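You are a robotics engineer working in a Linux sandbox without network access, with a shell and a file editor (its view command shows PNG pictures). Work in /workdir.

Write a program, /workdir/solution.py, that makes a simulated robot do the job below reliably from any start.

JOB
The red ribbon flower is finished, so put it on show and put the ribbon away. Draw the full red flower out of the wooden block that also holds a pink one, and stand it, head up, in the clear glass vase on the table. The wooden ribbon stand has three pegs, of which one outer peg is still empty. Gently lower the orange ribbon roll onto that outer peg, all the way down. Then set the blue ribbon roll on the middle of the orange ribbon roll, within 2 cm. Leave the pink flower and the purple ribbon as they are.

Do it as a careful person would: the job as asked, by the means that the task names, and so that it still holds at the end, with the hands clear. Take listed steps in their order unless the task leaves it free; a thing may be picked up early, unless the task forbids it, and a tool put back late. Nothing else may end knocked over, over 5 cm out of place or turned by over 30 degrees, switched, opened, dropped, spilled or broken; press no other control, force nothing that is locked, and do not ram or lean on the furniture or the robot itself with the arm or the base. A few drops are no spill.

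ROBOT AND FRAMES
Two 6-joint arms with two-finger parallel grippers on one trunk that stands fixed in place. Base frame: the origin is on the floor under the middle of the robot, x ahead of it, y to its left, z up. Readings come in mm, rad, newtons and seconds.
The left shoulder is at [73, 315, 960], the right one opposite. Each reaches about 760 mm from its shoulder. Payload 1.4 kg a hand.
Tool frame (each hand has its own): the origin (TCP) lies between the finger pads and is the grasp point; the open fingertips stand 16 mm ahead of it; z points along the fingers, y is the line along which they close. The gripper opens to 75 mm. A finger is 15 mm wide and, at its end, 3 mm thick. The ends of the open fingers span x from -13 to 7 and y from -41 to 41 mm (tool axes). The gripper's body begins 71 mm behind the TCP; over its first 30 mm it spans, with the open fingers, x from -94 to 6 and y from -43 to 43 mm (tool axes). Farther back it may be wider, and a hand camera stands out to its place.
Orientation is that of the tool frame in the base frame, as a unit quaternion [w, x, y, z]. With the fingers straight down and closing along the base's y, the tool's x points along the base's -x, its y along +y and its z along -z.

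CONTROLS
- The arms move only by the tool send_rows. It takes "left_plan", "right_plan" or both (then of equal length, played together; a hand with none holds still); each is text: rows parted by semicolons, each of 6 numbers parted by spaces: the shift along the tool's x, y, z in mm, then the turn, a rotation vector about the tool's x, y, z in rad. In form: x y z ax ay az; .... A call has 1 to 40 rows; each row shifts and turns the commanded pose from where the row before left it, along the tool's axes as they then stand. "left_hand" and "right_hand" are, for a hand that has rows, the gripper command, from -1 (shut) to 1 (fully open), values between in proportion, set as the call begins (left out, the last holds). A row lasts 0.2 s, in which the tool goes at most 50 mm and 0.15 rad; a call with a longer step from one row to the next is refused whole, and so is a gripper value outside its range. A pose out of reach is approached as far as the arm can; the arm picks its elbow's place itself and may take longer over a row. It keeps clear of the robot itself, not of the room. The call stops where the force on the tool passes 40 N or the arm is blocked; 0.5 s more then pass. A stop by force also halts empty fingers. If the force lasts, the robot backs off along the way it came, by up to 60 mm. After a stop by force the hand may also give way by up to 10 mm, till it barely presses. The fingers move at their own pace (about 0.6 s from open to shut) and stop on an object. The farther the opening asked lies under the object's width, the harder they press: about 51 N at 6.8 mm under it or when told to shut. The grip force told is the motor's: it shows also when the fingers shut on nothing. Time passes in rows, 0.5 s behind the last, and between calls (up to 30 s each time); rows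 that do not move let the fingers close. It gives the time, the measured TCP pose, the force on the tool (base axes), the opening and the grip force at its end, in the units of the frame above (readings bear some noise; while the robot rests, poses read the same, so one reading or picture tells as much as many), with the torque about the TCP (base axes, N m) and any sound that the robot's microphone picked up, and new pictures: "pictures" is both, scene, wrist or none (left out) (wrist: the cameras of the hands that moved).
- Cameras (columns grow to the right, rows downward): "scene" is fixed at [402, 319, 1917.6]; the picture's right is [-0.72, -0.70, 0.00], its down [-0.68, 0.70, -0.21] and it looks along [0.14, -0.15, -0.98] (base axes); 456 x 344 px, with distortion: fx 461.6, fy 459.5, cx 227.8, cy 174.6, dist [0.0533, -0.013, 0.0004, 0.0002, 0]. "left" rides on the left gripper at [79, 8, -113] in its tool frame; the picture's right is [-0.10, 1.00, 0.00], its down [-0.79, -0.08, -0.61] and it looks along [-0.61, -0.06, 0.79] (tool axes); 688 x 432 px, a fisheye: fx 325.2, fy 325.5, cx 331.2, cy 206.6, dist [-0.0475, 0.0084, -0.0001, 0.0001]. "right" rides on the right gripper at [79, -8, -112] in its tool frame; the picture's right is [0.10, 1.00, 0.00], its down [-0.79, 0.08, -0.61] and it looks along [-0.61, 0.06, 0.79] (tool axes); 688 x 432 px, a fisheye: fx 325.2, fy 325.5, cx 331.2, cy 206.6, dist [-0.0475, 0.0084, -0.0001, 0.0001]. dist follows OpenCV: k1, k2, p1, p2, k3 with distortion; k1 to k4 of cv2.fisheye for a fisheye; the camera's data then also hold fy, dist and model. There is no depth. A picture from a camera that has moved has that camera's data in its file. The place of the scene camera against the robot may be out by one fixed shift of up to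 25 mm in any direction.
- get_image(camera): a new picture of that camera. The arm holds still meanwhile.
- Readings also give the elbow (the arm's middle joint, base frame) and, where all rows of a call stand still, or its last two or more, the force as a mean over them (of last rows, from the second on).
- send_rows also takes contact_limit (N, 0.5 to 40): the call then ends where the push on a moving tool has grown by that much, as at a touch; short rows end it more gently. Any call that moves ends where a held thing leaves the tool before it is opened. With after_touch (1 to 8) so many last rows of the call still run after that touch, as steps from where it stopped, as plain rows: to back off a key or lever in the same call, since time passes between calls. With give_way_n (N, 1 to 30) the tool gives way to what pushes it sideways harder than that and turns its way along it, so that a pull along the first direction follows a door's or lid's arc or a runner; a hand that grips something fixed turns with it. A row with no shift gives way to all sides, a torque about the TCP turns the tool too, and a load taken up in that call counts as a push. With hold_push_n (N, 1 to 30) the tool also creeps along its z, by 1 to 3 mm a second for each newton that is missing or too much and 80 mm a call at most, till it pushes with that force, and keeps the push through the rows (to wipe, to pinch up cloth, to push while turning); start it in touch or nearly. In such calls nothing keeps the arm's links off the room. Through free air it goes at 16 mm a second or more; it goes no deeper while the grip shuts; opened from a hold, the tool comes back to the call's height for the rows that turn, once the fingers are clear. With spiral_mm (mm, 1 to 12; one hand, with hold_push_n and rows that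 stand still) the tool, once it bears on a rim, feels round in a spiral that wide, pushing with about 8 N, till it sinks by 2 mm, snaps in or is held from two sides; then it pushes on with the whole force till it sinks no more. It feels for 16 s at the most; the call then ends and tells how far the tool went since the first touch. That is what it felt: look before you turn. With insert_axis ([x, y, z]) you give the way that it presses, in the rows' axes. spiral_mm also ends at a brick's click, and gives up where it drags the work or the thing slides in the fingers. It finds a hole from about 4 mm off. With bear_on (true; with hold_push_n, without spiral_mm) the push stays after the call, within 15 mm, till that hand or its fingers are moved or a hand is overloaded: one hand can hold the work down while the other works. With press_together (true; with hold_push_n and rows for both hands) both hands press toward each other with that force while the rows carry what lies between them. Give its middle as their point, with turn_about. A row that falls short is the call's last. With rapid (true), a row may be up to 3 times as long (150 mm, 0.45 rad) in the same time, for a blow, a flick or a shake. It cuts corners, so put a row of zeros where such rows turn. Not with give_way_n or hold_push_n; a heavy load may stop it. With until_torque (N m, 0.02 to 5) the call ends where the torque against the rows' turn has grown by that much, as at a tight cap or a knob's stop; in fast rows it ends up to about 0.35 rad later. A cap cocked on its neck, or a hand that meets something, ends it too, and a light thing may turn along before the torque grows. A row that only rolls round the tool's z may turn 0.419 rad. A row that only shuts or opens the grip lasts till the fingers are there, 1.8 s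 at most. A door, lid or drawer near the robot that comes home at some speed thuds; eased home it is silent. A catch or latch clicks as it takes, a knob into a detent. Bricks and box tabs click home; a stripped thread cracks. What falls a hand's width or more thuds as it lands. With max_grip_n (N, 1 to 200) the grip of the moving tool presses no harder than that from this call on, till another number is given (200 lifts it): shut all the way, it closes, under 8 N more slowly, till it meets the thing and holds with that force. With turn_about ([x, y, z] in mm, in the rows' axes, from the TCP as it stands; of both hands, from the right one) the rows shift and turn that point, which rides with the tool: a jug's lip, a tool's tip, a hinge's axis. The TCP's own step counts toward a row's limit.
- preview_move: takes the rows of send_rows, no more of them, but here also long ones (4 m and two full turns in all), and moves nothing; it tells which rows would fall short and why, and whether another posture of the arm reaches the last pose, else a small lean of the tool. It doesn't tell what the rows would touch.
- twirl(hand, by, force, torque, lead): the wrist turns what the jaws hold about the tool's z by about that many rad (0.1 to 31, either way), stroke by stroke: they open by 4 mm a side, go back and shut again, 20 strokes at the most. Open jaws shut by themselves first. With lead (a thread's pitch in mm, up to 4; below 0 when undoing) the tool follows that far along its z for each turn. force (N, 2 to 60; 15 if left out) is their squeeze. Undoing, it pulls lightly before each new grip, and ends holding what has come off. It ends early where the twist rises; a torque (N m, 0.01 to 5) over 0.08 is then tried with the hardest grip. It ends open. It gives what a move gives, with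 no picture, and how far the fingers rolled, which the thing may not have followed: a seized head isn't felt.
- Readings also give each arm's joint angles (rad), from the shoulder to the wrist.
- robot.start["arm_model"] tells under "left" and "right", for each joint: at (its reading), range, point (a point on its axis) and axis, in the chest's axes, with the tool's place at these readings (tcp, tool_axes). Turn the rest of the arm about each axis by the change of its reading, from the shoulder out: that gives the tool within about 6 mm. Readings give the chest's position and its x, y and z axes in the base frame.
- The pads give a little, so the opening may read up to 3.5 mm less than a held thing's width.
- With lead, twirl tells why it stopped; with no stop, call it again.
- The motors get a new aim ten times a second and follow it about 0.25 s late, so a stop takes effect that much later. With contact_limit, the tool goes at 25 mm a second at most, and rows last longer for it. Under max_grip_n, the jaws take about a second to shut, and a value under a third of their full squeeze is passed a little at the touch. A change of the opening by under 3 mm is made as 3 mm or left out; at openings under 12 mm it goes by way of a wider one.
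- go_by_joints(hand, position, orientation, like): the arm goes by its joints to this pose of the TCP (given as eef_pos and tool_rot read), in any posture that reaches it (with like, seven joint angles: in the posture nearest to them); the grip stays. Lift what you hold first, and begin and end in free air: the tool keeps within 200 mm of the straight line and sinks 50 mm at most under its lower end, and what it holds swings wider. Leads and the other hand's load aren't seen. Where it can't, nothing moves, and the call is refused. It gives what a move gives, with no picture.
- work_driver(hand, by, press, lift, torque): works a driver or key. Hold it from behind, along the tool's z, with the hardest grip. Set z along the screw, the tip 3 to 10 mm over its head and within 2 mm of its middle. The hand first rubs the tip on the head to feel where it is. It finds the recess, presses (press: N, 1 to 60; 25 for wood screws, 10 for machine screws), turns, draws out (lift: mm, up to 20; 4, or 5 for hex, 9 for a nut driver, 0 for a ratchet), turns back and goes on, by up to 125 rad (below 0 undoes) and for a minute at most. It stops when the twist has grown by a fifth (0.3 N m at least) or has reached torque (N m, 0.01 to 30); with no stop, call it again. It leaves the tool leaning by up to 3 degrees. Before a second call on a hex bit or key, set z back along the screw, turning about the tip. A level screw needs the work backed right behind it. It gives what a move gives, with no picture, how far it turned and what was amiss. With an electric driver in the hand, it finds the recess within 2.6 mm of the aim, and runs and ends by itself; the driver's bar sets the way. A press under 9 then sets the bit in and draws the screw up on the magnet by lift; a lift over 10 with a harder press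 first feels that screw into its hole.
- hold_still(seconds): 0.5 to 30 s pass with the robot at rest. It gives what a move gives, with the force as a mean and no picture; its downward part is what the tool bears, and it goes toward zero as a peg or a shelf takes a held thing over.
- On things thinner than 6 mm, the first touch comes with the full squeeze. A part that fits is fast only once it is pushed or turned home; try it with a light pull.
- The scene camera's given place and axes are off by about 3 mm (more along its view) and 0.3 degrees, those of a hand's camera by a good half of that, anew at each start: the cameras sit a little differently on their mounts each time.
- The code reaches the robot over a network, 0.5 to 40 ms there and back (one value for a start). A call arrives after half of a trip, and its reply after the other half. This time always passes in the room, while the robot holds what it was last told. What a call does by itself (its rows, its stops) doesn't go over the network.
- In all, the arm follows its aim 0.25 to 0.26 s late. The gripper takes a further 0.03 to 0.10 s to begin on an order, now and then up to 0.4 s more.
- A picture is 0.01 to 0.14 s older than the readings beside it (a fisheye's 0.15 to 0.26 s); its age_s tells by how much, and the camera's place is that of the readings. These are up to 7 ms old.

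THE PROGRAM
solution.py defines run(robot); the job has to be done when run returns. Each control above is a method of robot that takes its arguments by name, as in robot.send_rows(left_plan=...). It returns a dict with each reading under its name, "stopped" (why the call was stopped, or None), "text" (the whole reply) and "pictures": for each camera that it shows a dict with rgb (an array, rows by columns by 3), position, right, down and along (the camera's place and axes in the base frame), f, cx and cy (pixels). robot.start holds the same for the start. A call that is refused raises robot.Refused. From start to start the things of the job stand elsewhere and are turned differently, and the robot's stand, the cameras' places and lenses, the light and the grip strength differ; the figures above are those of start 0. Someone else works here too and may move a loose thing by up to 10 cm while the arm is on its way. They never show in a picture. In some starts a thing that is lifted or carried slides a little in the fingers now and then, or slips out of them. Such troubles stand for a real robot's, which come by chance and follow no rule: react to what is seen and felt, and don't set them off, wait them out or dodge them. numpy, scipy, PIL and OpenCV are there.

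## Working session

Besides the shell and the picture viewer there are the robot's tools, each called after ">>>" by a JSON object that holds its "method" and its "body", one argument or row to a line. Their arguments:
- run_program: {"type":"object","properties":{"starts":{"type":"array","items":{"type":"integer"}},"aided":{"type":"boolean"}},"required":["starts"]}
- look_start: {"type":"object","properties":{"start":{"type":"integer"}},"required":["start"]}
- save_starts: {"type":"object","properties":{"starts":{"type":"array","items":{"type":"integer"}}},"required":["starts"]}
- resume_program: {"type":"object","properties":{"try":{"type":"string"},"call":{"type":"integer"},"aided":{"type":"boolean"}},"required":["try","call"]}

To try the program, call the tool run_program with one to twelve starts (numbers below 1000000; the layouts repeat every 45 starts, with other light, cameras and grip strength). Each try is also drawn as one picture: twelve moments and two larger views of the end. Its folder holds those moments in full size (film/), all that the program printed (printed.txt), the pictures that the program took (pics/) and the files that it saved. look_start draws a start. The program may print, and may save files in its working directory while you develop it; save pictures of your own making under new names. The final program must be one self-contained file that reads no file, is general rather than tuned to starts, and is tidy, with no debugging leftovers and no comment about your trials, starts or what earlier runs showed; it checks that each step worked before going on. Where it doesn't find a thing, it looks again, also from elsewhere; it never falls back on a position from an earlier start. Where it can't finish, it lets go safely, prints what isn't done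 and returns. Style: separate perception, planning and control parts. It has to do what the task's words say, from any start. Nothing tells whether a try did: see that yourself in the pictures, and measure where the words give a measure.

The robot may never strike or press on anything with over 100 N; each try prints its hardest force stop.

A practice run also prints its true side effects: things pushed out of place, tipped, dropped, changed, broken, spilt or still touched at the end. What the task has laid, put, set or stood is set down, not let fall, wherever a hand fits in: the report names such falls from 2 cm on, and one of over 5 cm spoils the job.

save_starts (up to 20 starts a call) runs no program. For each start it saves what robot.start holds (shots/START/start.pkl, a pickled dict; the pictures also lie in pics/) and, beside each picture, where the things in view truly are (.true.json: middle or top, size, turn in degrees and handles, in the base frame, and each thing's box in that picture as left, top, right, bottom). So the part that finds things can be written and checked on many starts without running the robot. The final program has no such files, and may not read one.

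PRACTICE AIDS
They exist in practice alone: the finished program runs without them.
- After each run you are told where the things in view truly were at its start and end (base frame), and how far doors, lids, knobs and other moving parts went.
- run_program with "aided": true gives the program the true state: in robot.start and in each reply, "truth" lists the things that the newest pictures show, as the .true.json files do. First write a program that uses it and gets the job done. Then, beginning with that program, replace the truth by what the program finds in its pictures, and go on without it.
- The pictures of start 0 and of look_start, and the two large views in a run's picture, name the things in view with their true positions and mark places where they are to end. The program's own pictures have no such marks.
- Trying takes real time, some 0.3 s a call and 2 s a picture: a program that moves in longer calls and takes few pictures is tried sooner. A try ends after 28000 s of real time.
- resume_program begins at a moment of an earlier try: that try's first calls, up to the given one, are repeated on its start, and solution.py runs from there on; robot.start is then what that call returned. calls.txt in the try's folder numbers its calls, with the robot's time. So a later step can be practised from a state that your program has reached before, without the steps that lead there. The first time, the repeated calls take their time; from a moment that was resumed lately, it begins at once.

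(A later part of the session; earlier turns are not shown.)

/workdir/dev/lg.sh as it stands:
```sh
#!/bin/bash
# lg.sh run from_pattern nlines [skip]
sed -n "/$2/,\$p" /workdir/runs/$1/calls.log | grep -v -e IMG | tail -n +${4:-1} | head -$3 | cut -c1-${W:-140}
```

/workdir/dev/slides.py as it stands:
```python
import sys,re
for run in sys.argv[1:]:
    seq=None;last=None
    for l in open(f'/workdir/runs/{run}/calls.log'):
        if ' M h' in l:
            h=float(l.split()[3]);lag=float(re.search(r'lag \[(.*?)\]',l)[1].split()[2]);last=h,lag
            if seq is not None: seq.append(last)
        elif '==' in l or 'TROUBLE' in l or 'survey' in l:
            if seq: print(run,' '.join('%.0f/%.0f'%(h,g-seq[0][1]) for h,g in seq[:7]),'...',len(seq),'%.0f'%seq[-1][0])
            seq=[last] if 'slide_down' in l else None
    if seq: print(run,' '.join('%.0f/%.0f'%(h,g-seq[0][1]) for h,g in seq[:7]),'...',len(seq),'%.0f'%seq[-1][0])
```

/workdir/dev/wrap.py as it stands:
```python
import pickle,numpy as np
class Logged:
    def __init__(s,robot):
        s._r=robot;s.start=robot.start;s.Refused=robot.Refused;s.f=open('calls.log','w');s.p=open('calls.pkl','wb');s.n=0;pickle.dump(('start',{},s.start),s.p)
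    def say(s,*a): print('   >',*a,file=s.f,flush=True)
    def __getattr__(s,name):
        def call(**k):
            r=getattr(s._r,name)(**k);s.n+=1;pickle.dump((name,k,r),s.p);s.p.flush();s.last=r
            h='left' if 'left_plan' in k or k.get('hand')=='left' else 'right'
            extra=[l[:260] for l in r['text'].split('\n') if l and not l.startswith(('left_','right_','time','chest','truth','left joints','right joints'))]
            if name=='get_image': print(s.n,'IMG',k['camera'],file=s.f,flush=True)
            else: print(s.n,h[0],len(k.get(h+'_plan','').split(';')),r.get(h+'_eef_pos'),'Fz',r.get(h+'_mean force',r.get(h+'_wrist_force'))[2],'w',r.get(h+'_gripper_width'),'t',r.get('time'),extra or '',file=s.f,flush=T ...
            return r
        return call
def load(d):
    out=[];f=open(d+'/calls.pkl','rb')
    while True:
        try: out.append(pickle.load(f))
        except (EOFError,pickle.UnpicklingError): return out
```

>>> {"method": "run_program", "body": {
  "starts": [63,65,68,69,70,71],
  "aided": true
}}

```text
start 63: the program ran to its end; ended at 214 s after 139 calls; force stops 0; side effects: none; picture: runs/023_start63/film.png
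truly, at the start (base frame, mm): finished flower middle [571.0, 280.0, 868.0], turned -90.0 degrees; glass vase middle [433.0, 82.0, 825.0], turned -96.0 degrees; ribbon roll middle [486.0, -186.0, 772.0], turned -164.0 degrees; third ribbon stand peg top [580.0, -165.0, 776.0], turned -90.0 degrees; ribbon roll middle [481.0, -59.0, 772.0], turned -63.0 degrees; glued petal middle [433.0, 321.0, 937.0], its own corners [[441.0, 315.0, 944.0], [442.0, 329.0, 928.0], [427.0, 333.0, 931.0], [424.0, 316.0, 944.0]], 85% lying open; glued petal middle [408.0, 311.0, 954.0], its own corners [[418.0, 314.0, 948.0], [407.0, 324.0, 962.0], [397.0, 311.0, 963.0], [409.0, 300.0, 950.0]], 81% lying open; finished flower middle [428.0, 287.0, 868.0], turned -119.0 degrees; glued petal middle [415.0, 306.0, 965.0], its own corners [[421.0, 311.0, 957.0], [417.0, 315.0, 976.0], [408.0, 301.0, 978.0], [413.0, 296.0, 958.0]], 40% lying open; glued petal middle [441.0, 313.0, 963.0], its own corners [[446.0, 306.0, 956.0], [450.0, 313.0, 975.0], [435.0, 321.0, 975.0], [432.0, 313.0, 956.0]], 49% lying open; glued petal middle [457.0, 306.0, 952.0], its own corners [[454.0, 295.0, 948.0], [469.0, 303.0, 961.0], [462.0, 318.0, 960.0], [447.0, 311.0, 947.0]], 83% lying open; glued petal middle [406.0, 282.0, 956.0], its own corners [[408.0, 292.0, 950.0], [395.0, 286.0, 965.0], [402.0, 271.0, 966.0], [416.0, 277.0, 951.0]], 75% lying open; glued petal middle [421.0, 280.0, 967.0], its own corners [[416.0, 286.0, 959.0], [413.0, 283.0, 980.0], [427.0, 274.0, 980.0], [429.0, 277.0, 959.0]], 32% lying open; glued petal middle [449.0, 286.0, 966.0], its own corners [[441.0, 280.0, 959.0], [448.0, 279.0, 978.0], [456.0, 293.0, 977.0], [450.0, 295.0, 957.0]], 39% lying open; glued petal middle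 [427.0, 267.0, 957.0], its own corners [[419.0, 275.0, 952.0], [417.0, 261.0, 967.0], [434.0, 258.0, 967.0], [436.0, 272.0, 951.0]], 77% lying open; glued petal middle [454.0, 278.0, 955.0], its own corners [[443.0, 275.0, 950.0], [456.0, 267.0, 964.0], [466.0, 280.0, 963.0], [453.0, 288.0, 948.0]], 77% lying open
truly, at the end (base frame, mm): finished flower middle [450.0, 81.0, 858.0], turned -23.0 degrees; glass vase middle [434.0, 82.0, 825.0], turned -97.0 degrees; ribbon roll middle [581.0, -164.0, 788.0], turned -134.0 degrees; third ribbon stand peg top [581.0, -165.0, 776.0], turned -90.0 degrees; ribbon roll middle [582.0, -164.0, 813.0], turned -52.0 degrees; glued petal middle [407.0, 312.0, 953.0], its own corners [[417.0, 314.0, 947.0], [406.0, 324.0, 962.0], [396.0, 311.0, 963.0], [408.0, 301.0, 950.0]], 82% lying open; glued petal middle [413.0, 306.0, 965.0], its own corners [[420.0, 311.0, 956.0], [415.0, 316.0, 976.0], [407.0, 302.0, 978.0], [412.0, 297.0, 958.0]], 40% lying open; glued petal middle [432.0, 325.0, 943.0], its own corners [[440.0, 316.0, 945.0], [442.0, 336.0, 940.0], [425.0, 338.0, 944.0], [423.0, 317.0, 945.0]], 100% lying open; glued petal middle [405.0, 282.0, 956.0], its own corners [[406.0, 292.0, 950.0], [394.0, 287.0, 965.0], [401.0, 272.0, 966.0], [415.0, 278.0, 951.0]], 75% lying open; glued petal middle [440.0, 314.0, 963.0], its own corners [[445.0, 306.0, 956.0], [449.0, 314.0, 975.0], [434.0, 321.0, 975.0], [430.0, 314.0, 956.0]], 48% lying open; glued petal middle [420.0, 280.0, 967.0], its own corners [[414.0, 287.0, 959.0], [412.0, 284.0, 980.0], [426.0, 275.0, 980.0], [428.0, 277.0, 959.0]], 29% lying open; glued petal middle [456.0, 307.0, 952.0], its own corners [[453.0, 296.0, 948.0], [468.0, 304.0, 960.0], [460.0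, 319.0, 960.0], [446.0, 311.0, 947.0]], 86% lying open; glued petal middle [425.0, 268.0, 957.0], its own corners [[418.0, 275.0, 952.0], [416.0, 261.0, 967.0], [433.0, 259.0, 967.0], [435.0, 273.0, 951.0]], 72% lying open; glued petal middle [447.0, 287.0, 966.0], its own corners [[440.0, 281.0, 959.0], [447.0, 279.0, 978.0], [455.0, 294.0, 977.0], [448.0, 295.0, 957.0]], 40% lying open; finished flower middle [427.0, 287.0, 868.0], turned -119.0 degrees; glued petal middle [452.0, 278.0, 955.0], its own corners [[442.0, 275.0, 950.0], [455.0, 267.0, 964.0], [465.0, 281.0, 963.0], [452.0, 288.0, 948.0]], 81% lying open

start 65: the program ran to its end; ended at 218 s after 137 calls; force stops 0; side effects: none; picture: runs/023_start65/film.png
truly, at the start (base frame, mm): finished flower middle [571.0, 180.0, 868.0], turned -90.0 degrees; glass vase middle [429.0, -37.0, 825.0], turned -77.0 degrees; ribbon roll middle [481.0, -284.0, 772.0], turned -101.0 degrees; third ribbon stand peg top [580.0, -265.0, 776.0], turned -90.0 degrees; ribbon roll middle [437.0, -181.0, 772.0], turned -41.0 degrees; glued petal middle [405.0, 206.0, 954.0], its own corners [[415.0, 203.0, 949.0], [408.0, 218.0, 962.0], [393.0, 211.0, 962.0], [400.0, 196.0, 949.0]], 84% lying open; finished flower middle [421.0, 180.0, 868.0], turned -90.0 degrees; glued petal middle [433.0, 203.0, 955.0], its own corners [[436.0, 192.0, 951.0], [445.0, 205.0, 965.0], [432.0, 215.0, 964.0], [423.0, 202.0, 950.0]], 78% lying open; glued petal middle [416.0, 200.0, 966.0], its own corners [[424.0, 197.0, 959.0], [423.0, 203.0, 979.0], [407.0, 203.0, 978.0], [408.0, 196.0, 958.0]], 42% lying open; glued petal middle [389.0, 183.0, 954.0], its own corners [[396.0, 191.0, 949.0], [381.0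, 193.0, 963.0], [379.0, 176.0, 962.0], [395.0, 174.0, 949.0]], 84% lying open; glued petal middle [396.0, 180.0, 965.0], its own corners [[400.0, 188.0, 958.0], [393.0, 188.0, 977.0], [393.0, 172.0, 977.0], [400.0, 172.0, 958.0]], 44% lying open; glued petal middle [436.0, 180.0, 967.0], its own corners [[433.0, 172.0, 959.0], [439.0, 172.0, 979.0], [438.0, 188.0, 979.0], [433.0, 188.0, 959.0]], 37% lying open; glued petal middle [445.0, 176.0, 956.0], its own corners [[437.0, 169.0, 950.0], [452.0, 167.0, 965.0], [454.0, 183.0, 966.0], [440.0, 185.0, 950.0]], 80% lying open; ribbon end middle [505.0, -288.0, 773.0], its own corners [[483.0, -312.0, 760.0], [502.0, -256.0, 760.0], [502.0, -256.0, 785.0], [483.0, -312.0, 785.0]], 16% lying open; glued petal middle [401.0, 156.0, 954.0], its own corners [[398.0, 166.0, 948.0], [389.0, 154.0, 963.0], [403.0, 144.0, 963.0], [412.0, 158.0, 950.0]], 82% lying open; glued petal middle [415.0, 161.0, 966.0], its own corners [[407.0, 164.0, 958.0], [406.0, 158.0, 978.0], [422.0, 157.0, 979.0], [424.0, 163.0, 959.0]], 38% lying open
truly, at the end (base frame, mm): finished flower middle [445.0, -45.0, 858.0], turned -53.0 degrees; glass vase middle [430.0, -38.0, 825.0], turned -83.0 degrees; ribbon roll middle [581.0, -264.0, 788.0], turned -73.0 degrees; third ribbon stand peg top [580.0, -265.0, 776.0], turned -90.0 degrees; ribbon roll middle [580.0, -264.0, 813.0], turned -78.0 degrees; glued petal middle [405.0, 206.0, 954.0], its own corners [[415.0, 203.0, 949.0], [408.0, 218.0, 962.0], [393.0, 211.0, 962.0], [400.0, 196.0, 949.0]], 85% lying open; glued petal middle [416.0, 200.0, 966.0], its own corners [[424.0, 197.0, 959.0], [423.0, 203.0, 979.0], [407.0, 203.0, 978.0], [408.0, 196.0, 958.0]], 42% lying open; glued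 petal middle [389.0, 183.0, 954.0], its own corners [[396.0, 191.0, 949.0], [381.0, 193.0, 963.0], [379.0, 176.0, 962.0], [395.0, 174.0, 949.0]], 85% lying open; glued petal middle [396.0, 180.0, 965.0], its own corners [[400.0, 188.0, 958.0], [393.0, 188.0, 977.0], [393.0, 172.0, 977.0], [400.0, 172.0, 958.0]], 44% lying open; glued petal middle [433.0, 203.0, 955.0], its own corners [[436.0, 192.0, 951.0], [445.0, 205.0, 965.0], [432.0, 215.0, 964.0], [423.0, 202.0, 950.0]], 78% lying open; glued petal middle [436.0, 180.0, 967.0], its own corners [[433.0, 172.0, 959.0], [439.0, 172.0, 979.0], [438.0, 188.0, 979.0], [433.0, 188.0, 959.0]], 37% lying open; glued petal middle [401.0, 156.0, 954.0], its own corners [[398.0, 166.0, 948.0], [389.0, 154.0, 963.0], [403.0, 144.0, 963.0], [412.0, 158.0, 950.0]], 82% lying open; glued petal middle [415.0, 161.0, 966.0], its own corners [[407.0, 164.0, 958.0], [406.0, 158.0, 978.0], [422.0, 157.0, 979.0], [424.0, 163.0, 959.0]], 38% lying open; finished flower middle [421.0, 180.0, 868.0], turned -90.0 degrees; glued petal middle [445.0, 176.0, 956.0], its own corners [[437.0, 169.0, 950.0], [452.0, 167.0, 965.0], [454.0, 183.0, 966.0], [440.0, 185.0, 950.0]], 80% lying open; glued petal middle [426.0, 154.0, 955.0], its own corners [[416.0, 157.0, 950.0], [421.0, 142.0, 964.0], [437.0, 148.0, 965.0], [432.0, 163.0, 951.0]], 81% lying open

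start 68: the program ran to its end; ended at 55 s after 31 calls; force stops 0; side effects: bloom red is still touched; bloom red petal is still touched; picture: runs/023_start68/film.png
truly, at the start (base frame, mm): finished flower middle [571.0, 280.0, 868.0], turned -90.0 degrees; glass vase middle [458.0, 150.0, 825.0], turned -41.0 degrees; ribbon roll middle [455.0, -204.0, 772.0], turned 15.0 degrees; third ribbon stand peg top [580.0, -165.0, 776.0], turned -90.0 degrees; ribbon roll middle [486.0, -85.0, 772.0], turned 22.0 degrees; glued petal middle [405.0, 306.0, 954.0], its own corners [[415.0, 303.0, 949.0], [408.0, 318.0, 962.0], [393.0, 311.0, 962.0], [400.0, 296.0, 949.0]], 84% lying open; finished flower middle [421.0, 280.0, 868.0], turned -90.0 degrees; glued petal middle [433.0, 303.0, 955.0], its own corners [[436.0, 292.0, 951.0], [445.0, 305.0, 965.0], [432.0, 315.0, 964.0], [423.0, 302.0, 950.0]], 78% lying open; glued petal middle [416.0, 300.0, 966.0], its own corners [[424.0, 297.0, 959.0], [423.0, 303.0, 979.0], [407.0, 303.0, 978.0], [408.0, 296.0, 958.0]], 42% lying open; glued petal middle [389.0, 283.0, 954.0], its own corners [[396.0, 291.0, 949.0], [381.0, 293.0, 963.0], [379.0, 276.0, 962.0], [395.0, 274.0, 949.0]], 84% lying open; glued petal middle [396.0, 280.0, 965.0], its own corners [[400.0, 288.0, 958.0], [393.0, 288.0, 977.0], [393.0, 272.0, 977.0], [400.0, 272.0, 958.0]], 44% lying open; glued petal middle [436.0, 280.0, 967.0], its own corners [[433.0, 272.0, 959.0], [439.0, 272.0, 979.0], [438.0, 288.0, 979.0], [433.0, 288.0, 959.0]], 37% lying open; glued petal middle [445.0, 276.0, 956.0], its own corners [[437.0, 269.0, 950.0], [452.0, 267.0, 965.0], [454.0, 283.0, 966.0], [440.0, 285.0, 950.0]], 80% lying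 open; glued petal middle [401.0, 256.0, 954.0], its own corners [[398.0, 266.0, 948.0], [389.0, 254.0, 963.0], [403.0, 244.0, 963.0], [412.0, 258.0, 950.0]], 82% lying open; ribbon end middle [448.0, -180.0, 773.0], its own corners [[479.0, -190.0, 760.0], [421.0, -197.0, 760.0], [421.0, -197.0, 785.0], [479.0, -190.0, 785.0]], 16% lying open; glued petal middle [415.0, 261.0, 966.0], its own corners [[407.0, 264.0, 958.0], [406.0, 258.0, 978.0], [422.0, 257.0, 979.0], [424.0, 263.0, 959.0]], 38% lying open
truly, at the end (base frame, mm): finished flower middle [491.0, 153.0, 1014.0], turned -10.0 degrees; glass vase middle [458.0, 150.0, 825.0], turned -41.0 degrees; ribbon roll middle [455.0, -204.0, 772.0], turned 15.0 degrees; third ribbon stand peg top [580.0, -165.0, 776.0], turned -90.0 degrees; ribbon roll middle [486.0, -85.0, 772.0], turned 22.0 degrees; glued petal middle [487.0, 143.0, 1104.0], its own corners [[490.0, 153.0, 1099.0], [479.0, 149.0, 1116.0], [483.0, 133.0, 1114.0], [493.0, 137.0, 1097.0]], 59% lying open; glued petal middle [532.0, 130.0, 1091.0], its own corners [[521.0, 129.0, 1089.0], [535.0, 117.0, 1099.0], [546.0, 128.0, 1096.0], [532.0, 140.0, 1087.0]], 91% lying open; glued petal middle [505.0, 124.0, 1100.0], its own corners [[498.0, 133.0, 1096.0], [497.0, 118.0, 1111.0], [512.0, 113.0, 1107.0], [513.0, 128.0, 1093.0]], 75% lying open; glued petal middle [494.0, 170.0, 1104.0], its own corners [[504.0, 172.0, 1097.0], [497.0, 182.0, 1113.0], [485.0, 170.0, 1116.0], [492.0, 160.0, 1099.0]], 65% lying open; glued petal middle [519.0, 178.0, 1097.0], its own corners [[524.0, 170.0, 1090.0], [531.0, 185.0, 1104.0], [515.0, 188.0, 1108.0], [509.0, 174.0, 1095.0]], 81% lying open; glued petal middle [540.0, 156.0, 1092.0], its own corners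 [[534.0, 147.0, 1087.0], [552.0, 150.0, 1098.0], [549.0, 166.0, 1099.0], [531.0, 163.0, 1090.0]], 95% lying open; glued petal middle [498.0, 153.0, 1114.0], its own corners [[501.0, 161.0, 1106.0], [500.0, 162.0, 1127.0], [497.0, 145.0, 1127.0], [498.0, 145.0, 1106.0]], 21% lying open; glued petal middle [513.0, 131.0, 1109.0], its own corners [[504.0, 135.0, 1104.0], [508.0, 128.0, 1123.0], [524.0, 126.0, 1119.0], [520.0, 132.0, 1099.0]], 38% lying open; glued petal middle [520.0, 168.0, 1109.0], its own corners [[525.0, 164.0, 1100.0], [531.0, 169.0, 1119.0], [516.0, 171.0, 1123.0], [510.0, 168.0, 1104.0]], 36% lying open; glued petal middle [535.0, 146.0, 1104.0], its own corners [[528.0, 139.0, 1098.0], [539.0, 137.0, 1116.0], [542.0, 154.0, 1115.0], [532.0, 155.0, 1097.0]], 62% lying open; glued petal middle [426.0, 254.0, 955.0], its own corners [[416.0, 257.0, 950.0], [421.0, 242.0, 964.0], [436.0, 248.0, 965.0], [432.0, 263.0, 951.0]], 80% lying open
the vase is not seen round the stem

start 69: the program ran to its end; ended at 231 s after 142 calls; force stops 0; side effects: none; picture: runs/023_start69/film.png
truly, at the start (base frame, mm): finished flower middle [621.0, 230.0, 868.0], turned -90.0 degrees; glass vase middle [548.0, 123.0, 825.0], turned 25.0 degrees; ribbon roll middle [503.0, -268.0, 772.0], turned 107.0 degrees; third ribbon stand peg top [630.0, -215.0, 776.0], turned -90.0 degrees; ribbon roll middle [464.0, -71.0, 772.0], turned -132.0 degrees; ribbon end middle [480.0, -276.0, 773.0], its own corners [[488.0, -244.0, 760.0], [498.0, -302.0, 760.0], [498.0, -303.0, 785.0], [488.0, -244.0, 785.0]], 16% lying open; glued petal middle [439.0, 233.0, 954.0], its own corners [[446.0, 241.0, 949.0], [431.0, 243.0, 963.0], [429.0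, 226.0, 962.0], [445.0, 224.0, 949.0]], 84% lying open; glued petal middle [455.0, 256.0, 954.0], its own corners [[465.0, 253.0, 949.0], [458.0, 268.0, 962.0], [443.0, 261.0, 962.0], [450.0, 246.0, 949.0]], 84% lying open; glued petal middle [446.0, 230.0, 965.0], its own corners [[450.0, 238.0, 958.0], [443.0, 238.0, 977.0], [443.0, 222.0, 977.0], [450.0, 222.0, 958.0]], 44% lying open; finished flower middle [471.0, 230.0, 868.0], turned -90.0 degrees; glued petal middle [451.0, 206.0, 954.0], its own corners [[448.0, 216.0, 948.0], [439.0, 204.0, 963.0], [453.0, 194.0, 963.0], [462.0, 208.0, 950.0]], 82% lying open; glued petal middle [466.0, 250.0, 966.0], its own corners [[474.0, 247.0, 959.0], [473.0, 253.0, 979.0], [457.0, 253.0, 978.0], [458.0, 246.0, 958.0]], 42% lying open; glued petal middle [483.0, 253.0, 955.0], its own corners [[486.0, 242.0, 951.0], [495.0, 255.0, 965.0], [482.0, 265.0, 964.0], [473.0, 252.0, 950.0]], 78% lying open; glued petal middle [465.0, 211.0, 966.0], its own corners [[457.0, 214.0, 958.0], [456.0, 208.0, 978.0], [472.0, 207.0, 979.0], [474.0, 213.0, 959.0]], 38% lying open; glued petal middle [476.0, 204.0, 955.0], its own corners [[466.0, 207.0, 950.0], [471.0, 192.0, 964.0], [487.0, 198.0, 965.0], [482.0, 213.0, 951.0]], 81% lying open; glued petal middle [486.0, 230.0, 967.0], its own corners [[483.0, 222.0, 959.0], [489.0, 222.0, 979.0], [488.0, 238.0, 979.0], [483.0, 238.0, 959.0]], 37% lying open
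truly, at the end (base frame, mm): finished flower middle [559.0, 133.0, 858.0], turned 12.0 degrees; glass vase middle [548.0, 123.0, 825.0], turned 25.0 degrees; ribbon roll middle [631.0, -216.0, 788.0], turned 116.0 degrees; third ribbon stand peg top [630.0, -216.0, 776.0], turned -90.0 degrees; ribbon roll middle [630.0, -216.0, 813.0], turned -168.0 degrees; glued petal middle [455.0, 256.0, 954.0], its own corners [[465.0, 253.0, 949.0], [458.0, 268.0, 962.0], [443.0, 261.0, 962.0], [450.0, 246.0, 949.0]], 85% lying open; glued petal middle [439.0, 233.0, 954.0], its own corners [[446.0, 241.0, 949.0], [431.0, 243.0, 963.0], [429.0, 226.0, 962.0], [445.0, 224.0, 949.0]], 84% lying open; glued petal middle [466.0, 250.0, 966.0], its own corners [[474.0, 247.0, 959.0], [473.0, 253.0, 979.0], [457.0, 253.0, 978.0], [458.0, 246.0, 958.0]], 42% lying open; glued petal middle [446.0, 230.0, 965.0], its own corners [[450.0, 238.0, 958.0], [443.0, 238.0, 977.0], [443.0, 222.0, 977.0], [450.0, 222.0, 958.0]], 44% lying open; glued petal middle [483.0, 253.0, 955.0], its own corners [[486.0, 242.0, 951.0], [495.0, 255.0, 965.0], [481.0, 265.0, 964.0], [473.0, 252.0, 950.0]], 78% lying open; glued petal middle [451.0, 206.0, 954.0], its own corners [[448.0, 216.0, 948.0], [439.0, 204.0, 963.0], [453.0, 194.0, 963.0], [462.0, 208.0, 950.0]], 82% lying open; glued petal middle [486.0, 230.0, 967.0], its own corners [[483.0, 222.0, 959.0], [489.0, 222.0, 979.0], [488.0, 238.0, 979.0], [483.0, 238.0, 959.0]], 37% lying open; glued petal middle [465.0, 211.0, 966.0], its own corners [[457.0, 214.0, 958.0], [456.0, 208.0, 978.0], [472.0, 207.0, 979.0], [474.0, 213.0, 959.0]], 39% lying open; finished flower middle [471.0, 230.0, 868.0], turned -90.0 degrees; glued petal middle [495.0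, 226.0, 956.0], its own corners [[487.0, 219.0, 950.0], [502.0, 217.0, 965.0], [504.0, 233.0, 966.0], [490.0, 235.0, 950.0]], 80% lying open; glued petal middle [476.0, 204.0, 955.0], its own corners [[466.0, 207.0, 950.0], [471.0, 192.0, 964.0], [487.0, 198.0, 965.0], [482.0, 213.0, 951.0]], 81% lying open

start 70: the program ran to its end; ended at 220 s after 134 calls; force stops 0; side effects: none; picture: runs/023_start70/film.png
truly, at the start (base frame, mm): finished flower middle [671.0, 280.0, 868.0], turned -90.0 degrees; glass vase middle [526.0, 105.0, 825.0], turned 61.0 degrees; ribbon roll middle [582.0, -251.0, 772.0], turned 170.0 degrees; third ribbon stand peg top [680.0, -165.0, 776.0], turned -90.0 degrees; ribbon roll middle [511.0, -140.0, 772.0], turned 124.0 degrees; glued petal middle [489.0, 283.0, 954.0], its own corners [[496.0, 291.0, 949.0], [481.0, 293.0, 963.0], [479.0, 276.0, 962.0], [495.0, 274.0, 949.0]], 84% lying open; glued petal middle [496.0, 280.0, 965.0], its own corners [[500.0, 288.0, 958.0], [493.0, 288.0, 977.0], [493.0, 272.0, 977.0], [500.0, 272.0, 958.0]], 44% lying open; glued petal middle [505.0, 306.0, 954.0], its own corners [[515.0, 303.0, 949.0], [508.0, 318.0, 962.0], [493.0, 311.0, 962.0], [500.0, 296.0, 949.0]], 84% lying open; glued petal middle [501.0, 256.0, 954.0], its own corners [[498.0, 266.0, 948.0], [489.0, 254.0, 963.0], [503.0, 244.0, 963.0], [512.0, 258.0, 950.0]], 82% lying open; ribbon end middle [578.0, -275.0, 773.0], its own corners [[554.0, -254.0, 760.0], [610.0, -272.0, 760.0], [610.0, -272.0, 785.0], [554.0, -254.0, 785.0]], 16% lying open; finished flower middle [521.0, 280.0, 868.0], turned -90.0 degrees; ribbon end middle [484.0, -132.0, 773.0], its own corners [[495.0,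 -116.0, 760.0], [479.0, -149.0, 760.0], [480.0, -150.0, 785.0], [495.0, -116.0, 785.0]], 17% lying open; glued petal middle [516.0, 300.0, 966.0], its own corners [[524.0, 297.0, 959.0], [523.0, 303.0, 979.0], [507.0, 303.0, 978.0], [508.0, 296.0, 958.0]], 42% lying open; glued petal middle [515.0, 261.0, 966.0], its own corners [[507.0, 264.0, 958.0], [506.0, 258.0, 978.0], [522.0, 257.0, 979.0], [524.0, 263.0, 959.0]], 38% lying open; glued petal middle [526.0, 254.0, 955.0], its own corners [[516.0, 257.0, 950.0], [521.0, 242.0, 964.0], [537.0, 248.0, 965.0], [532.0, 263.0, 951.0]], 81% lying open; glued petal middle [533.0, 303.0, 955.0], its own corners [[536.0, 292.0, 951.0], [545.0, 305.0, 965.0], [532.0, 315.0, 964.0], [523.0, 302.0, 950.0]], 78% lying open
truly, at the end (base frame, mm): finished flower middle [542.0, 105.0, 858.0], turned -40.0 degrees; glass vase middle [526.0, 105.0, 825.0], turned 61.0 degrees; ribbon roll middle [680.0, -164.0, 788.0], turned -147.0 degrees; third ribbon stand peg top [678.0, -165.0, 776.0], turned -90.0 degrees; ribbon roll middle [679.0, -165.0, 814.0], turned 120.0 degrees; glued petal middle [489.0, 283.0, 954.0], its own corners [[496.0, 291.0, 949.0], [481.0, 293.0, 963.0], [479.0, 276.0, 962.0], [495.0, 274.0, 949.0]], 85% lying open; glued petal middle [505.0, 306.0, 954.0], its own corners [[515.0, 303.0, 949.0], [508.0, 318.0, 962.0], [493.0, 311.0, 962.0], [500.0, 296.0, 949.0]], 85% lying open; glued petal middle [496.0, 280.0, 965.0], its own corners [[500.0, 288.0, 958.0], [493.0, 288.0, 977.0], [493.0, 272.0, 977.0], [500.0, 272.0, 958.0]], 44% lying open; glued petal middle [516.0, 300.0, 966.0], its own corners [[524.0, 297.0, 959.0], [523.0, 303.0, 979.0], [507.0, 303.0, 978.0], [508.0, 296.0, 958.0]],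 42% lying open; glued petal middle [501.0, 256.0, 954.0], its own corners [[498.0, 266.0, 948.0], [489.0, 254.0, 963.0], [503.0, 244.0, 963.0], [512.0, 258.0, 950.0]], 82% lying open; glued petal middle [533.0, 303.0, 955.0], its own corners [[536.0, 292.0, 951.0], [545.0, 305.0, 965.0], [531.0, 315.0, 964.0], [523.0, 302.0, 950.0]], 78% lying open; glued petal middle [515.0, 261.0, 966.0], its own corners [[507.0, 264.0, 958.0], [506.0, 258.0, 978.0], [522.0, 257.0, 979.0], [524.0, 263.0, 959.0]], 39% lying open; glued petal middle [536.0, 280.0, 967.0], its own corners [[533.0, 272.0, 959.0], [539.0, 272.0, 979.0], [538.0, 288.0, 979.0], [533.0, 288.0, 959.0]], 37% lying open; finished flower middle [521.0, 280.0, 868.0], turned -90.0 degrees; glued petal middle [526.0, 254.0, 955.0], its own corners [[516.0, 257.0, 950.0], [521.0, 242.0, 964.0], [537.0, 248.0, 965.0], [532.0, 263.0, 951.0]], 81% lying open; glued petal middle [545.0, 276.0, 956.0], its own corners [[537.0, 269.0, 950.0], [552.0, 267.0, 965.0], [554.0, 283.0, 966.0], [540.0, 285.0, 950.0]], 80% lying open

start 71: the program ran to its end; ended at 303 s after 192 calls; force stops 0; side effects: none; picture: runs/023_start71/film.png
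truly, at the start (base frame, mm): finished flower middle [671.0, 380.0, 868.0], turned -90.0 degrees; glass vase middle [572.0, 154.0, 825.0], turned -28.0 degrees; ribbon roll middle [529.0, -185.0, 772.0], turned 151.0 degrees; third ribbon stand peg top [680.0, -65.0, 776.0], turned -90.0 degrees; ribbon roll middle [564.0, 27.0, 772.0], turned 167.0 degrees; ribbon end middle [518.0, -207.0, 773.0], its own corners [[502.0, -179.0, 760.0], [549.0, -214.0, 760.0], [549.0, -214.0, 785.0], [502.0, -179.0, 785.0]], 16% lying open; glued petal middle [505.0, 406.0, 954.0], its own corners [[515.0, 403.0, 949.0], [508.0, 418.0, 962.0], [493.0, 411.0, 962.0], [500.0, 396.0, 949.0]], 84% lying open; glued petal middle [489.0, 383.0, 954.0], its own corners [[496.0, 391.0, 949.0], [481.0, 393.0, 963.0], [479.0, 376.0, 962.0], [495.0, 374.0, 949.0]], 84% lying open; glued petal middle [496.0, 380.0, 965.0], its own corners [[500.0, 388.0, 958.0], [493.0, 388.0, 977.0], [493.0, 372.0, 977.0], [500.0, 372.0, 958.0]], 44% lying open; glued petal middle [516.0, 400.0, 966.0], its own corners [[524.0, 397.0, 959.0], [523.0, 403.0, 979.0], [507.0, 403.0, 978.0], [508.0, 396.0, 958.0]], 42% lying open; finished flower middle [521.0, 380.0, 868.0], turned -90.0 degrees; glued petal middle [533.0, 403.0, 955.0], its own corners [[536.0, 392.0, 951.0], [545.0, 405.0, 965.0], [532.0, 415.0, 964.0], [523.0, 402.0, 950.0]], 78% lying open; glued petal middle [501.0, 356.0, 954.0], its own corners [[498.0, 366.0, 948.0], [489.0, 354.0, 963.0], [503.0, 344.0, 963.0], [512.0, 358.0, 950.0]], 82% lying open; glued petal middle [515.0, 361.0, 966.0], its own corners [[507.0, 364.0, 958.0], [506.0, 358.0, 978.0], [522.0, 357.0, 979.0], [524.0, 363.0, 959.0]], 38% lying open; glued petal middle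 [536.0, 380.0, 967.0], its own corners [[533.0, 372.0, 959.0], [539.0, 372.0, 979.0], [538.0, 388.0, 979.0], [533.0, 388.0, 959.0]], 37% lying open; glued petal middle [545.0, 376.0, 956.0], its own corners [[537.0, 369.0, 950.0], [552.0, 367.0, 965.0], [554.0, 383.0, 966.0], [540.0, 385.0, 950.0]], 80% lying open
truly, at the end (base frame, mm): finished flower middle [576.0, 148.0, 858.0], turned -54.0 degrees; glass vase middle [563.0, 158.0, 825.0], turned -32.0 degrees; ribbon roll middle [685.0, -65.0, 788.0], turned -157.0 degrees; third ribbon stand peg top [684.0, -66.0, 776.0], turned -89.0 degrees; ribbon roll middle [685.0, -65.0, 813.0], turned 150.0 degrees; glued petal middle [487.0, 384.0, 954.0], its own corners [[495.0, 391.0, 949.0], [479.0, 393.0, 963.0], [477.0, 377.0, 962.0], [493.0, 374.0, 949.0]], 84% lying open; glued petal middle [503.0, 406.0, 954.0], its own corners [[514.0, 403.0, 949.0], [506.0, 418.0, 962.0], [491.0, 411.0, 962.0], [499.0, 396.0, 949.0]], 83% lying open; glued petal middle [514.0, 400.0, 966.0], its own corners [[523.0, 397.0, 959.0], [522.0, 403.0, 979.0], [505.0, 403.0, 978.0], [506.0, 396.0, 958.0]], 43% lying open; glued petal middle [499.0, 357.0, 954.0], its own corners [[496.0, 366.0, 948.0], [487.0, 354.0, 963.0], [501.0, 344.0, 963.0], [510.0, 358.0, 950.0]], 80% lying open; glued petal middle [532.0, 403.0, 955.0], its own corners [[535.0, 392.0, 951.0], [544.0, 405.0, 965.0], [530.0, 415.0, 964.0], [522.0, 402.0, 950.0]], 79% lying open; glued petal middle [534.0, 380.0, 967.0], its own corners [[531.0, 372.0, 959.0], [537.0, 372.0, 979.0], [536.0, 388.0, 979.0], [531.0, 388.0, 959.0]], 38% lying open; glued petal middle [524.0, 354.0, 956.0], its own corners [[514.0, 357.0, 950.0], [519.0, 343.0, 964.0], [535.0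, 348.0, 965.0], [530.0, 363.0, 951.0]], 80% lying open; finished flower middle [519.0, 380.0, 868.0], turned -90.0 degrees; glued petal middle [543.0, 376.0, 956.0], its own corners [[535.0, 369.0, 950.0], [550.0, 367.0, 965.0], [552.0, 383.0, 966.0], [538.0, 385.0, 950.0]], 79% lying open; flower stand middle [598.0, 379.0, 785.0], turned -90.0 degrees
```

```bash
cd /workdir && W=170 dev/lg.sh 023_start68 survey 60
```

```text
   > survey orange[ 440. -204.  760.] blue[472. -88. 760.] vase[442. 142. 760.] pink[402. 270. 760.] purple[564.   0. 760.] stand[563.4 -84.6 760. ] yaw 90 block[484. 268
   > plan_flower left
   > == draw_flower
6 l 21 [458.6, 398.7, 896.8] Fz -1.7 w 75.1 t 16.2 
   > fit_near at [489.6 286.9 750.1] lean [ 2.1 -2. ] yaw 1 sup 1.00
   > offs [ 1.1 -0.4  0.4 -0.4 -2.4  0.6]
   > find_stem (array([571.5, 288.1, 814.7]), array([567.5, 285.3, 927.7]))
8 l 5 [458.6, 398.3, 896.8] Fz -0.12 w 50.0 t 19.3 
9 l 7 [569.5, 364.5, 900.0] Fz 1.3 w 50.0 t 21.2 
10 l 2 [568.2, 360.4, 893.2] Fz 2.6 w 50.0 t 22.1 
   > find_stem (array([562.3, 284. , 814.3]), array([557.6, 281. , 927.3]))
12 l 5 [556.7, 313.7, 880.1] Fz -1.9 w 50.0 t 24.5 
13 l 2 [557.6, 312.4, 889.4] Fz -2.3 w 50.0 t 25.5 
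   > find_stem (array([561.8, 283.8, 814.3]), array([557.3, 280.8, 927.2]))
15 l 3 [560.9, 292.3, 895.9] Fz 0.8 w 50.0 t 26.8 
16 l 2 [562.8, 291.6, 897.5] Fz 1.3 w 50.0 t 27.7 
17 l 2 [564.0, 291.2, 893.0] Fz 3.0 w 50.0 t 28.6 
   > find_stem (array([561. , 283.4, 814.2]), array([556.7, 280.5, 927.2]))
19 l 2 [565.8, 279.4, 893.2] Fz 1.5 w 50.0 t 29.8 
20 l 2 [566.7, 280.4, 890.9] Fz 1.8 w 50.0 t 30.7 
21 l 5 [567.7, 280.4, 891.4] Fz 1.57 w 1.3 t 32.4 
   > find_stem (array([562.5, 283.5, 878.4]), array([562.9, 283.9, 823.4]))
23 l 16 [566.2, 280.2, 949.2] Fz -2.1 w 1.3 t 36.3 
   > find_stem (array([560.4, 283. , 936.2]), array([559.6, 283.2, 881.2]))
   > == stand_flower
   > == locate_rim
25 l 25 [412.6, 142.6, 1000.9] Fz 0.8 w 1.3 t 42.0 
   > fit_near at [468.7 143.8 893.9] lean [-4.8  2.7] yaw 0 sup 0.93
27 l 12 [490.6, 150.2, 1046.9] Fz 1.0 w 1.3 t 45.7 
   > find_stem (array([ 493.2,  152.7, 1030.5]), array([481.3, 148.5, 977. ]))
29 l 27 [474.7, 145.5, 923.8] Fz 2.7 w 1.3 t 51.8 
   > find_glass None
31 l 11 [486.7, 149.5, 1044.1] Fz -3.1 w 1.3 t 55.1 
   > TROUBLE the vase is not seen round the stem
```

```bash
cd /workdir && W=170 dev/lg.sh 023_start71 plan_flower 52 | cut -c1-130; python3 dev/slides.py 023_start63 023_start65 023_start69 023_start70 023_start71; cat dev/q.py dev/q2.py
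```

```text
   > plan_flower left
   > == draw_flower
6 l 19 [544.7, 484.5, 899.1] Fz 0.1 w 75.0 t 16.2 
   > fit_near at [593.7 373.1 752.5] lean [3.2 0.4] yaw 1 sup 1.00
   > offs [ 0.6 -1.5  2.  -2.  -1.3  1.6]
   > find_stem (array([675.5, 376.8, 815.5]), array([672.2, 373.7, 928.5]))
8 l 5 [545.2, 484.2, 899.1] Fz 0.38 w 50.0 t 19.3 
9 l 14 [667.8, 450.5, 892.6] Fz 2.3 w 50.0 t 22.7 
   > find_stem (array([675.3, 376.7, 815.5]), array([670.9, 373.1, 928.4]))
11 l 5 [668.0, 410.0, 887.8] Fz 2.0 w 50.0 t 24.5 
   > find_stem (array([673.3, 375.6, 815.4]), array([669.4, 372.3, 928.3]))
13 l 3 [672.3, 384.2, 887.7] Fz 2.4 w 50.0 t 25.8 
   > find_stem (array([673.7, 375.9, 815.4]), array([669.7, 372.5, 928.4]))
15 l 2 [678.3, 375.4, 888.0] Fz 3.0 w 50.0 t 26.9 
16 l 5 [678.2, 375.0, 888.7] Fz 2.31 w 1.3 t 28.7 
   > find_stem (array([673.4, 375.2, 879.8]), array([675.2, 372.6, 824.9]))
18 l 16 [677.7, 374.5, 941.2] Fz -2.6 w 1.5 t 32.5 
   > find_stem (array([672. , 374.3, 932.2]), array([672.4, 371.2, 877.2]))
   > == stand_flower
   > == locate_rim
20 l 26 [510.5, 168.5, 988.3] Fz -1.7 w 1.5 t 38.4 
   > fit_near at [579.6 150.4 890.1] lean [-2.3  1.2] yaw 0 sup 0.80
22 l 12 [606.6, 140.0, 1038.3] Fz 1.2 w 1.5 t 42.0 
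   > find_stem (array([ 602.3,  141.9, 1029.4]), array([593.1, 144.5, 975.2]))
24 l 28 [595.4, 142.5, 909.9] Fz 1.1 w 1.5 t 48.3 
   > find_glass [578.1 146.2 900.6]
26 l 3 [590.8, 139.4, 906.2] Fz 2.1 w 1.5 t 50.0 
27 l 7 [590.4, 139.5, 899.2] Fz 1.9 w 1.5 t 51.9 
28 l 4 [591.4, 138.9, 898.9] Fz 2.7 w 1.5 t 53.2 
29 l 4 [591.3, 139.1, 898.4] Fz 3.4 w 1.5 t 54.6 
30 l 5 [591.0, 139.3, 898.3] Fz 2.79 w 20.4 t 56.3 
31 l 7 [521.2, 160.0, 906.4] Fz -2.6 w 20.4 t 58.2 
32 l 26 [229.7, 478.6, 1023.3] Fz -2.0 w 20.4 t 64.2 
   > survey orange[ 526. -180.  760.] blue[562.  30. 760.] vase[560. 158. 760.] pink[514. 380. 760.] block[602. 376. 760.] yaw 0
   > survey orange[ 526. -180.  760.] blue[562.  30. 760.] vase[560. 158. 760.] pink[514. 380. 760.] block[602. 376. 760.] yaw 0
36 r 9 [369.9, -300.6, 985.9] Fz 2.1 w 75.0 t 70.7 
   > survey orange[ 536. -190.  760.] blue[580.  30. 760.] purple[704. 108. 760.] stand[696.   41.7 760. ] yaw 87
   > plan_roll ('right', np.float64(0.9424777960769379))
   > == locate_stand orange
38 r 12 [597.4, -60.7, 901.1] Fz -0.2 w 75.0 t 76.3 
   > fit_near at [680.6  27.6 768. ] lean [-0.8 -2. ] yaw 89 sup 0.88
   > offs [ 0.2  1.3 -1.8  1.9 -0.5 -1.4]
   > == pick_roll orange
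40 r 5 [597.5, -60.5, 901.1] Fz 0.17 w 75.0 t 79.5 
41 r 6 [486.1, -187.3, 858.9] Fz -0.9 w 75.0 t 81.2 
   > fit_roll at [ 526.9 -186.5  761.4] lean [-0.1  0.8] yaw 159 sup 0.94
   > offs [ 0.1  1.3 -1.7  1.8 -0.3 -1.5]
43 r 10 [514.2, -179.5, 844.6] Fz 2.3 w 75.0 t 84.3 
   > fit_roll at [ 527.9 -179.1  758.6] lean [-0.5 -0. ] yaw 157 sup 0.84
   > offs [ 0.1  1.3 -1.8  1.9 -0.2 -1.6]
45 r 6 [520.1, -176.9, 810.6] Fz 1.2 w 75.0 t 86.2 
46 r 2 [523.2, -175.0, 813.2] Fz 1.7 w 75.0 t 87.2 
023_start63 5/0 -1/-0 -6/1 -18/1 -30/2 -42/1 -53/2 ... 10 -78
023_start63 6/0 -0/0 -7/-1 -19/-0 -30/0 -42/0 -50/-0 ... 10 -53
023_start65 6/0 0/0 -6/-0 -18/-0 -30/-0 -41/-0 -52/0 ... 10 -78
023_start65 7/0 -1/-2 -6/-1 -17/-1 -30/-1 -41/-1 -51/-1 ... 11 -53
023_start69 7/0 -0/-1 -4/2 -12/-0 -22/1 -38/-3 -46/1 ... 11 -78
023_start69 4/0 2/3 1/8 ... 3 1
023_start69 8/0 3/0 -5/-2 -10/5 -24/3 -36/4 -46/6 ... 8 -53
023_start70 7/0 1/-0 -4/0 -10/-0 -21/0 -33/1 -44/1 ... 11 -78
023_start70 6/0 -0/0 -6/0 -17/1 -29/1 -42/0 -50/2 ... 8 -53
023_start71 5/0 0/1 0/7 ... 3 0
023_start71 8/0 1/-1 0/4 ... 3 0
023_start71 8/0 1/-0 0/5 ... 3 0
023_start71 6/0 0/0 0/6 ... 3 0
023_start71 5/0 -0/1 -5/2 -18/0 -29/3 -40/2 -52/3 ... 10 -78
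023_start71 8/0 0/-1 -5/-2 -16/-0 -26/2 -41/-1 -51/-0 ... 12 -53
import sys; sys.path.insert(0,'/workdir/dev')
from wrap import load
import numpy as np
C=load('/workdir/runs/'+sys.argv[1])
for n in eval(sys.argv[2]):
    name,k,r=C[n]
    if name=='get_image': continue
    h='left' if 'left_plan' in k else 'right'
    print(n,{a:(b[:200] if isinstance(b,str) else b) for a,b in k.items()})
    print('  ',r[h+'_eef_pos'],r[h+'_tool_rot'],r[h+'_joint angles'],'F',r[h+'_wrist_force'],r[h+'_wrist_torque'],r['stopped'])
    if len(sys.argv)>3: print(r['text'][:1500])
import sys; sys.path.insert(0,'/workdir/dev')
from util import *
from wrap import load
ims=[]
for run,ns in eval(sys.argv[1]):
    C=load('/workdir/runs/'+run)
    for n in ns:
        name,k,r=C[n];im=r['pictures'][k['camera']]['rgb'][::-1,::-1,::-1]
        im=np.ascontiguousarray(im[20:280,190:520]) if k['camera']!='scene' and len(sys.argv)<4 else np.ascontiguousarray(cv2.resize(im,(660,414)))
        if len(sys.argv)<4: im=cv2.resize(im,None,fx=1.3,fy=1.3,interpolation=cv2.INTER_CUBIC)
        cv2.putText(im,f'{run} {n}',(3,12),0,0.45,(0,255,255),1);ims.append(im)
mont(ims,int(sys.argv[2]))
```

```bash
cd /workdir && python3 dev/q2.py "[('023_start68',[26,30]),('023_start71',[21,25])]" 2 full; cat dev/je.py; cat dev/bias.py
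```

```text
import sys; sys.path.insert(0,'/workdir/dev')
from util import *
from wrap import load
from fr import rp,ik
from t_plan import things
def errs(run,every=1,maxn=400):
    s=int(run.split('start')[1]);T=things(s%45);C=load('/workdir/runs/'+run);last=C[0][2];out=[];tw={h:np.eye(3) for h in SHOULDERS};seen={}
    for n,(name,k,r) in enumerate(C[:maxn]):
        if name=='send_rows': last=r
        if name!='get_image' or k['camera']=='scene': continue
        h=k['camera'];read=rp(last,h)
        if h in seen and np.linalg.norm(seen[h].at-read.at)<25 and np.linalg.norm(seen[h].axes-read.axes)<0.1: continue
        seen[h]=read
        v=View(r['pictures'][h]);cam=relative(Pose(v.origin,v.axes),read);P=Pose(read.at,read.axes@tw[h]);v.origin,v.axes=carried(cam,P)
        best=None
        for nm,o,tn in (('stand',stand_outline,'ribbon stand'),('block',block_outline,'flower stand')):
            tt=[t for t in r['truth'] if t['name']==tn]
            if tt and level_distance(tt[0]['centre'],T[nm].at)>1.1: continue
            pts=T[nm].at+np.array([[x,y,10] for x in(-100,0,100) for y in (-40,40)])@T[nm].axes.T
            if v.inside(v.project(pts)).sum()<4 or np.linalg.norm(T[nm].at-v.origin)>480: continue
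            f=fit_near(v,T[nm],o,15)
            if f.support>0.65 and (best is None or f.support>best[0].support): best=f,nm
        if best is None: continue
        f,nm=best;true=carried(relative(P,Pose(f.at,f.axes)),T[nm]);tw[h]=read.axes.T@true.axes
        out.append((n,h,nm,f.support,read,true))
    return out
if __name__=='__main__':
    from multiprocessing import Pool
    runs=sys.argv[1:];res=dict(zip(runs,Pool(2).map(errs,runs)));pickle.dump(res,open('/workdir/dev/je.pkl','wb'))
    np.set_printoptions(formatter={'float':lambda x:'%5.1f'%x})
    for run,out in res.items():
        print(run)
        for n,h,nm,sup,read,true in out[:9]: print('%3d'%n,h[0],nm[0],'q',ik(h,read),'dq',np.degrees(ik(h,true)-ik(h,read)),'dp',true.at-read.at)
"""measured shift against the true one, in the tool's level axes"""
import sys,re; sys.path.insert(0,'/workdir/dev')
from util import *
from wrap import load
from fr import rp
for run in sys.argv[1:]:
    C=load('/workdir/runs/'+run);n=0;off=(0,0);name=None;rows={}
    for l in open(f'/workdir/runs/{run}/calls.log'):
        if l[0].isdigit(): n=int(l.split()[0])
        if '== pick_roll' in l: name=l.split()[-1]
        if ' M h' in l:
            h=float(l.split()[3]);sh=np.array(re.search(r'shift \[(.*?)\]',l)[1].split(),float);T=C[n][2]['truth']
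            peg=[t for t in T if 'peg' in t['name']];st=[t for t in T if t['name']=='ribbon stand'];roll=[t for t in T if t['name']=='ribbon roll' and t['centre'][2]>800]
            if not roll or not(peg or st): continue
            roll=max(roll,key=lambda t:t['centre'][2])
            if peg: p=np.array(peg[0]['top'][:2])
            else: p=np.array(st[0]['centre'][:2])+heading(np.radians(st[0]['yaw']))[:2]*85
            P=rp(C[n-1][2],C[n][1]['camera']);left=P.axes[:2,1];ahead=np.array([left[1],-left[0]])
            d=(p-np.array(roll['centre'][:2]))-sh
            rows.setdefault(name,[]).append([h,d@ahead,d@left,roll['centre'][2]-12.3-TABLE_Z-PEG_TOP-h])
    for name,r in rows.items():
        r=np.array(r);a=r[(r[:,0]>-3)&(r[:,0]<12)];b=r[r[:,0]<-8]
        print(run,name,'top',len(a),a[:,1:].mean(0).round(1) if len(a) else '','sd',a[:,1:].std(0).round(1) if len(a) else '','below',b[:,1:].mean(0).round(1) if len(b) else '')
```

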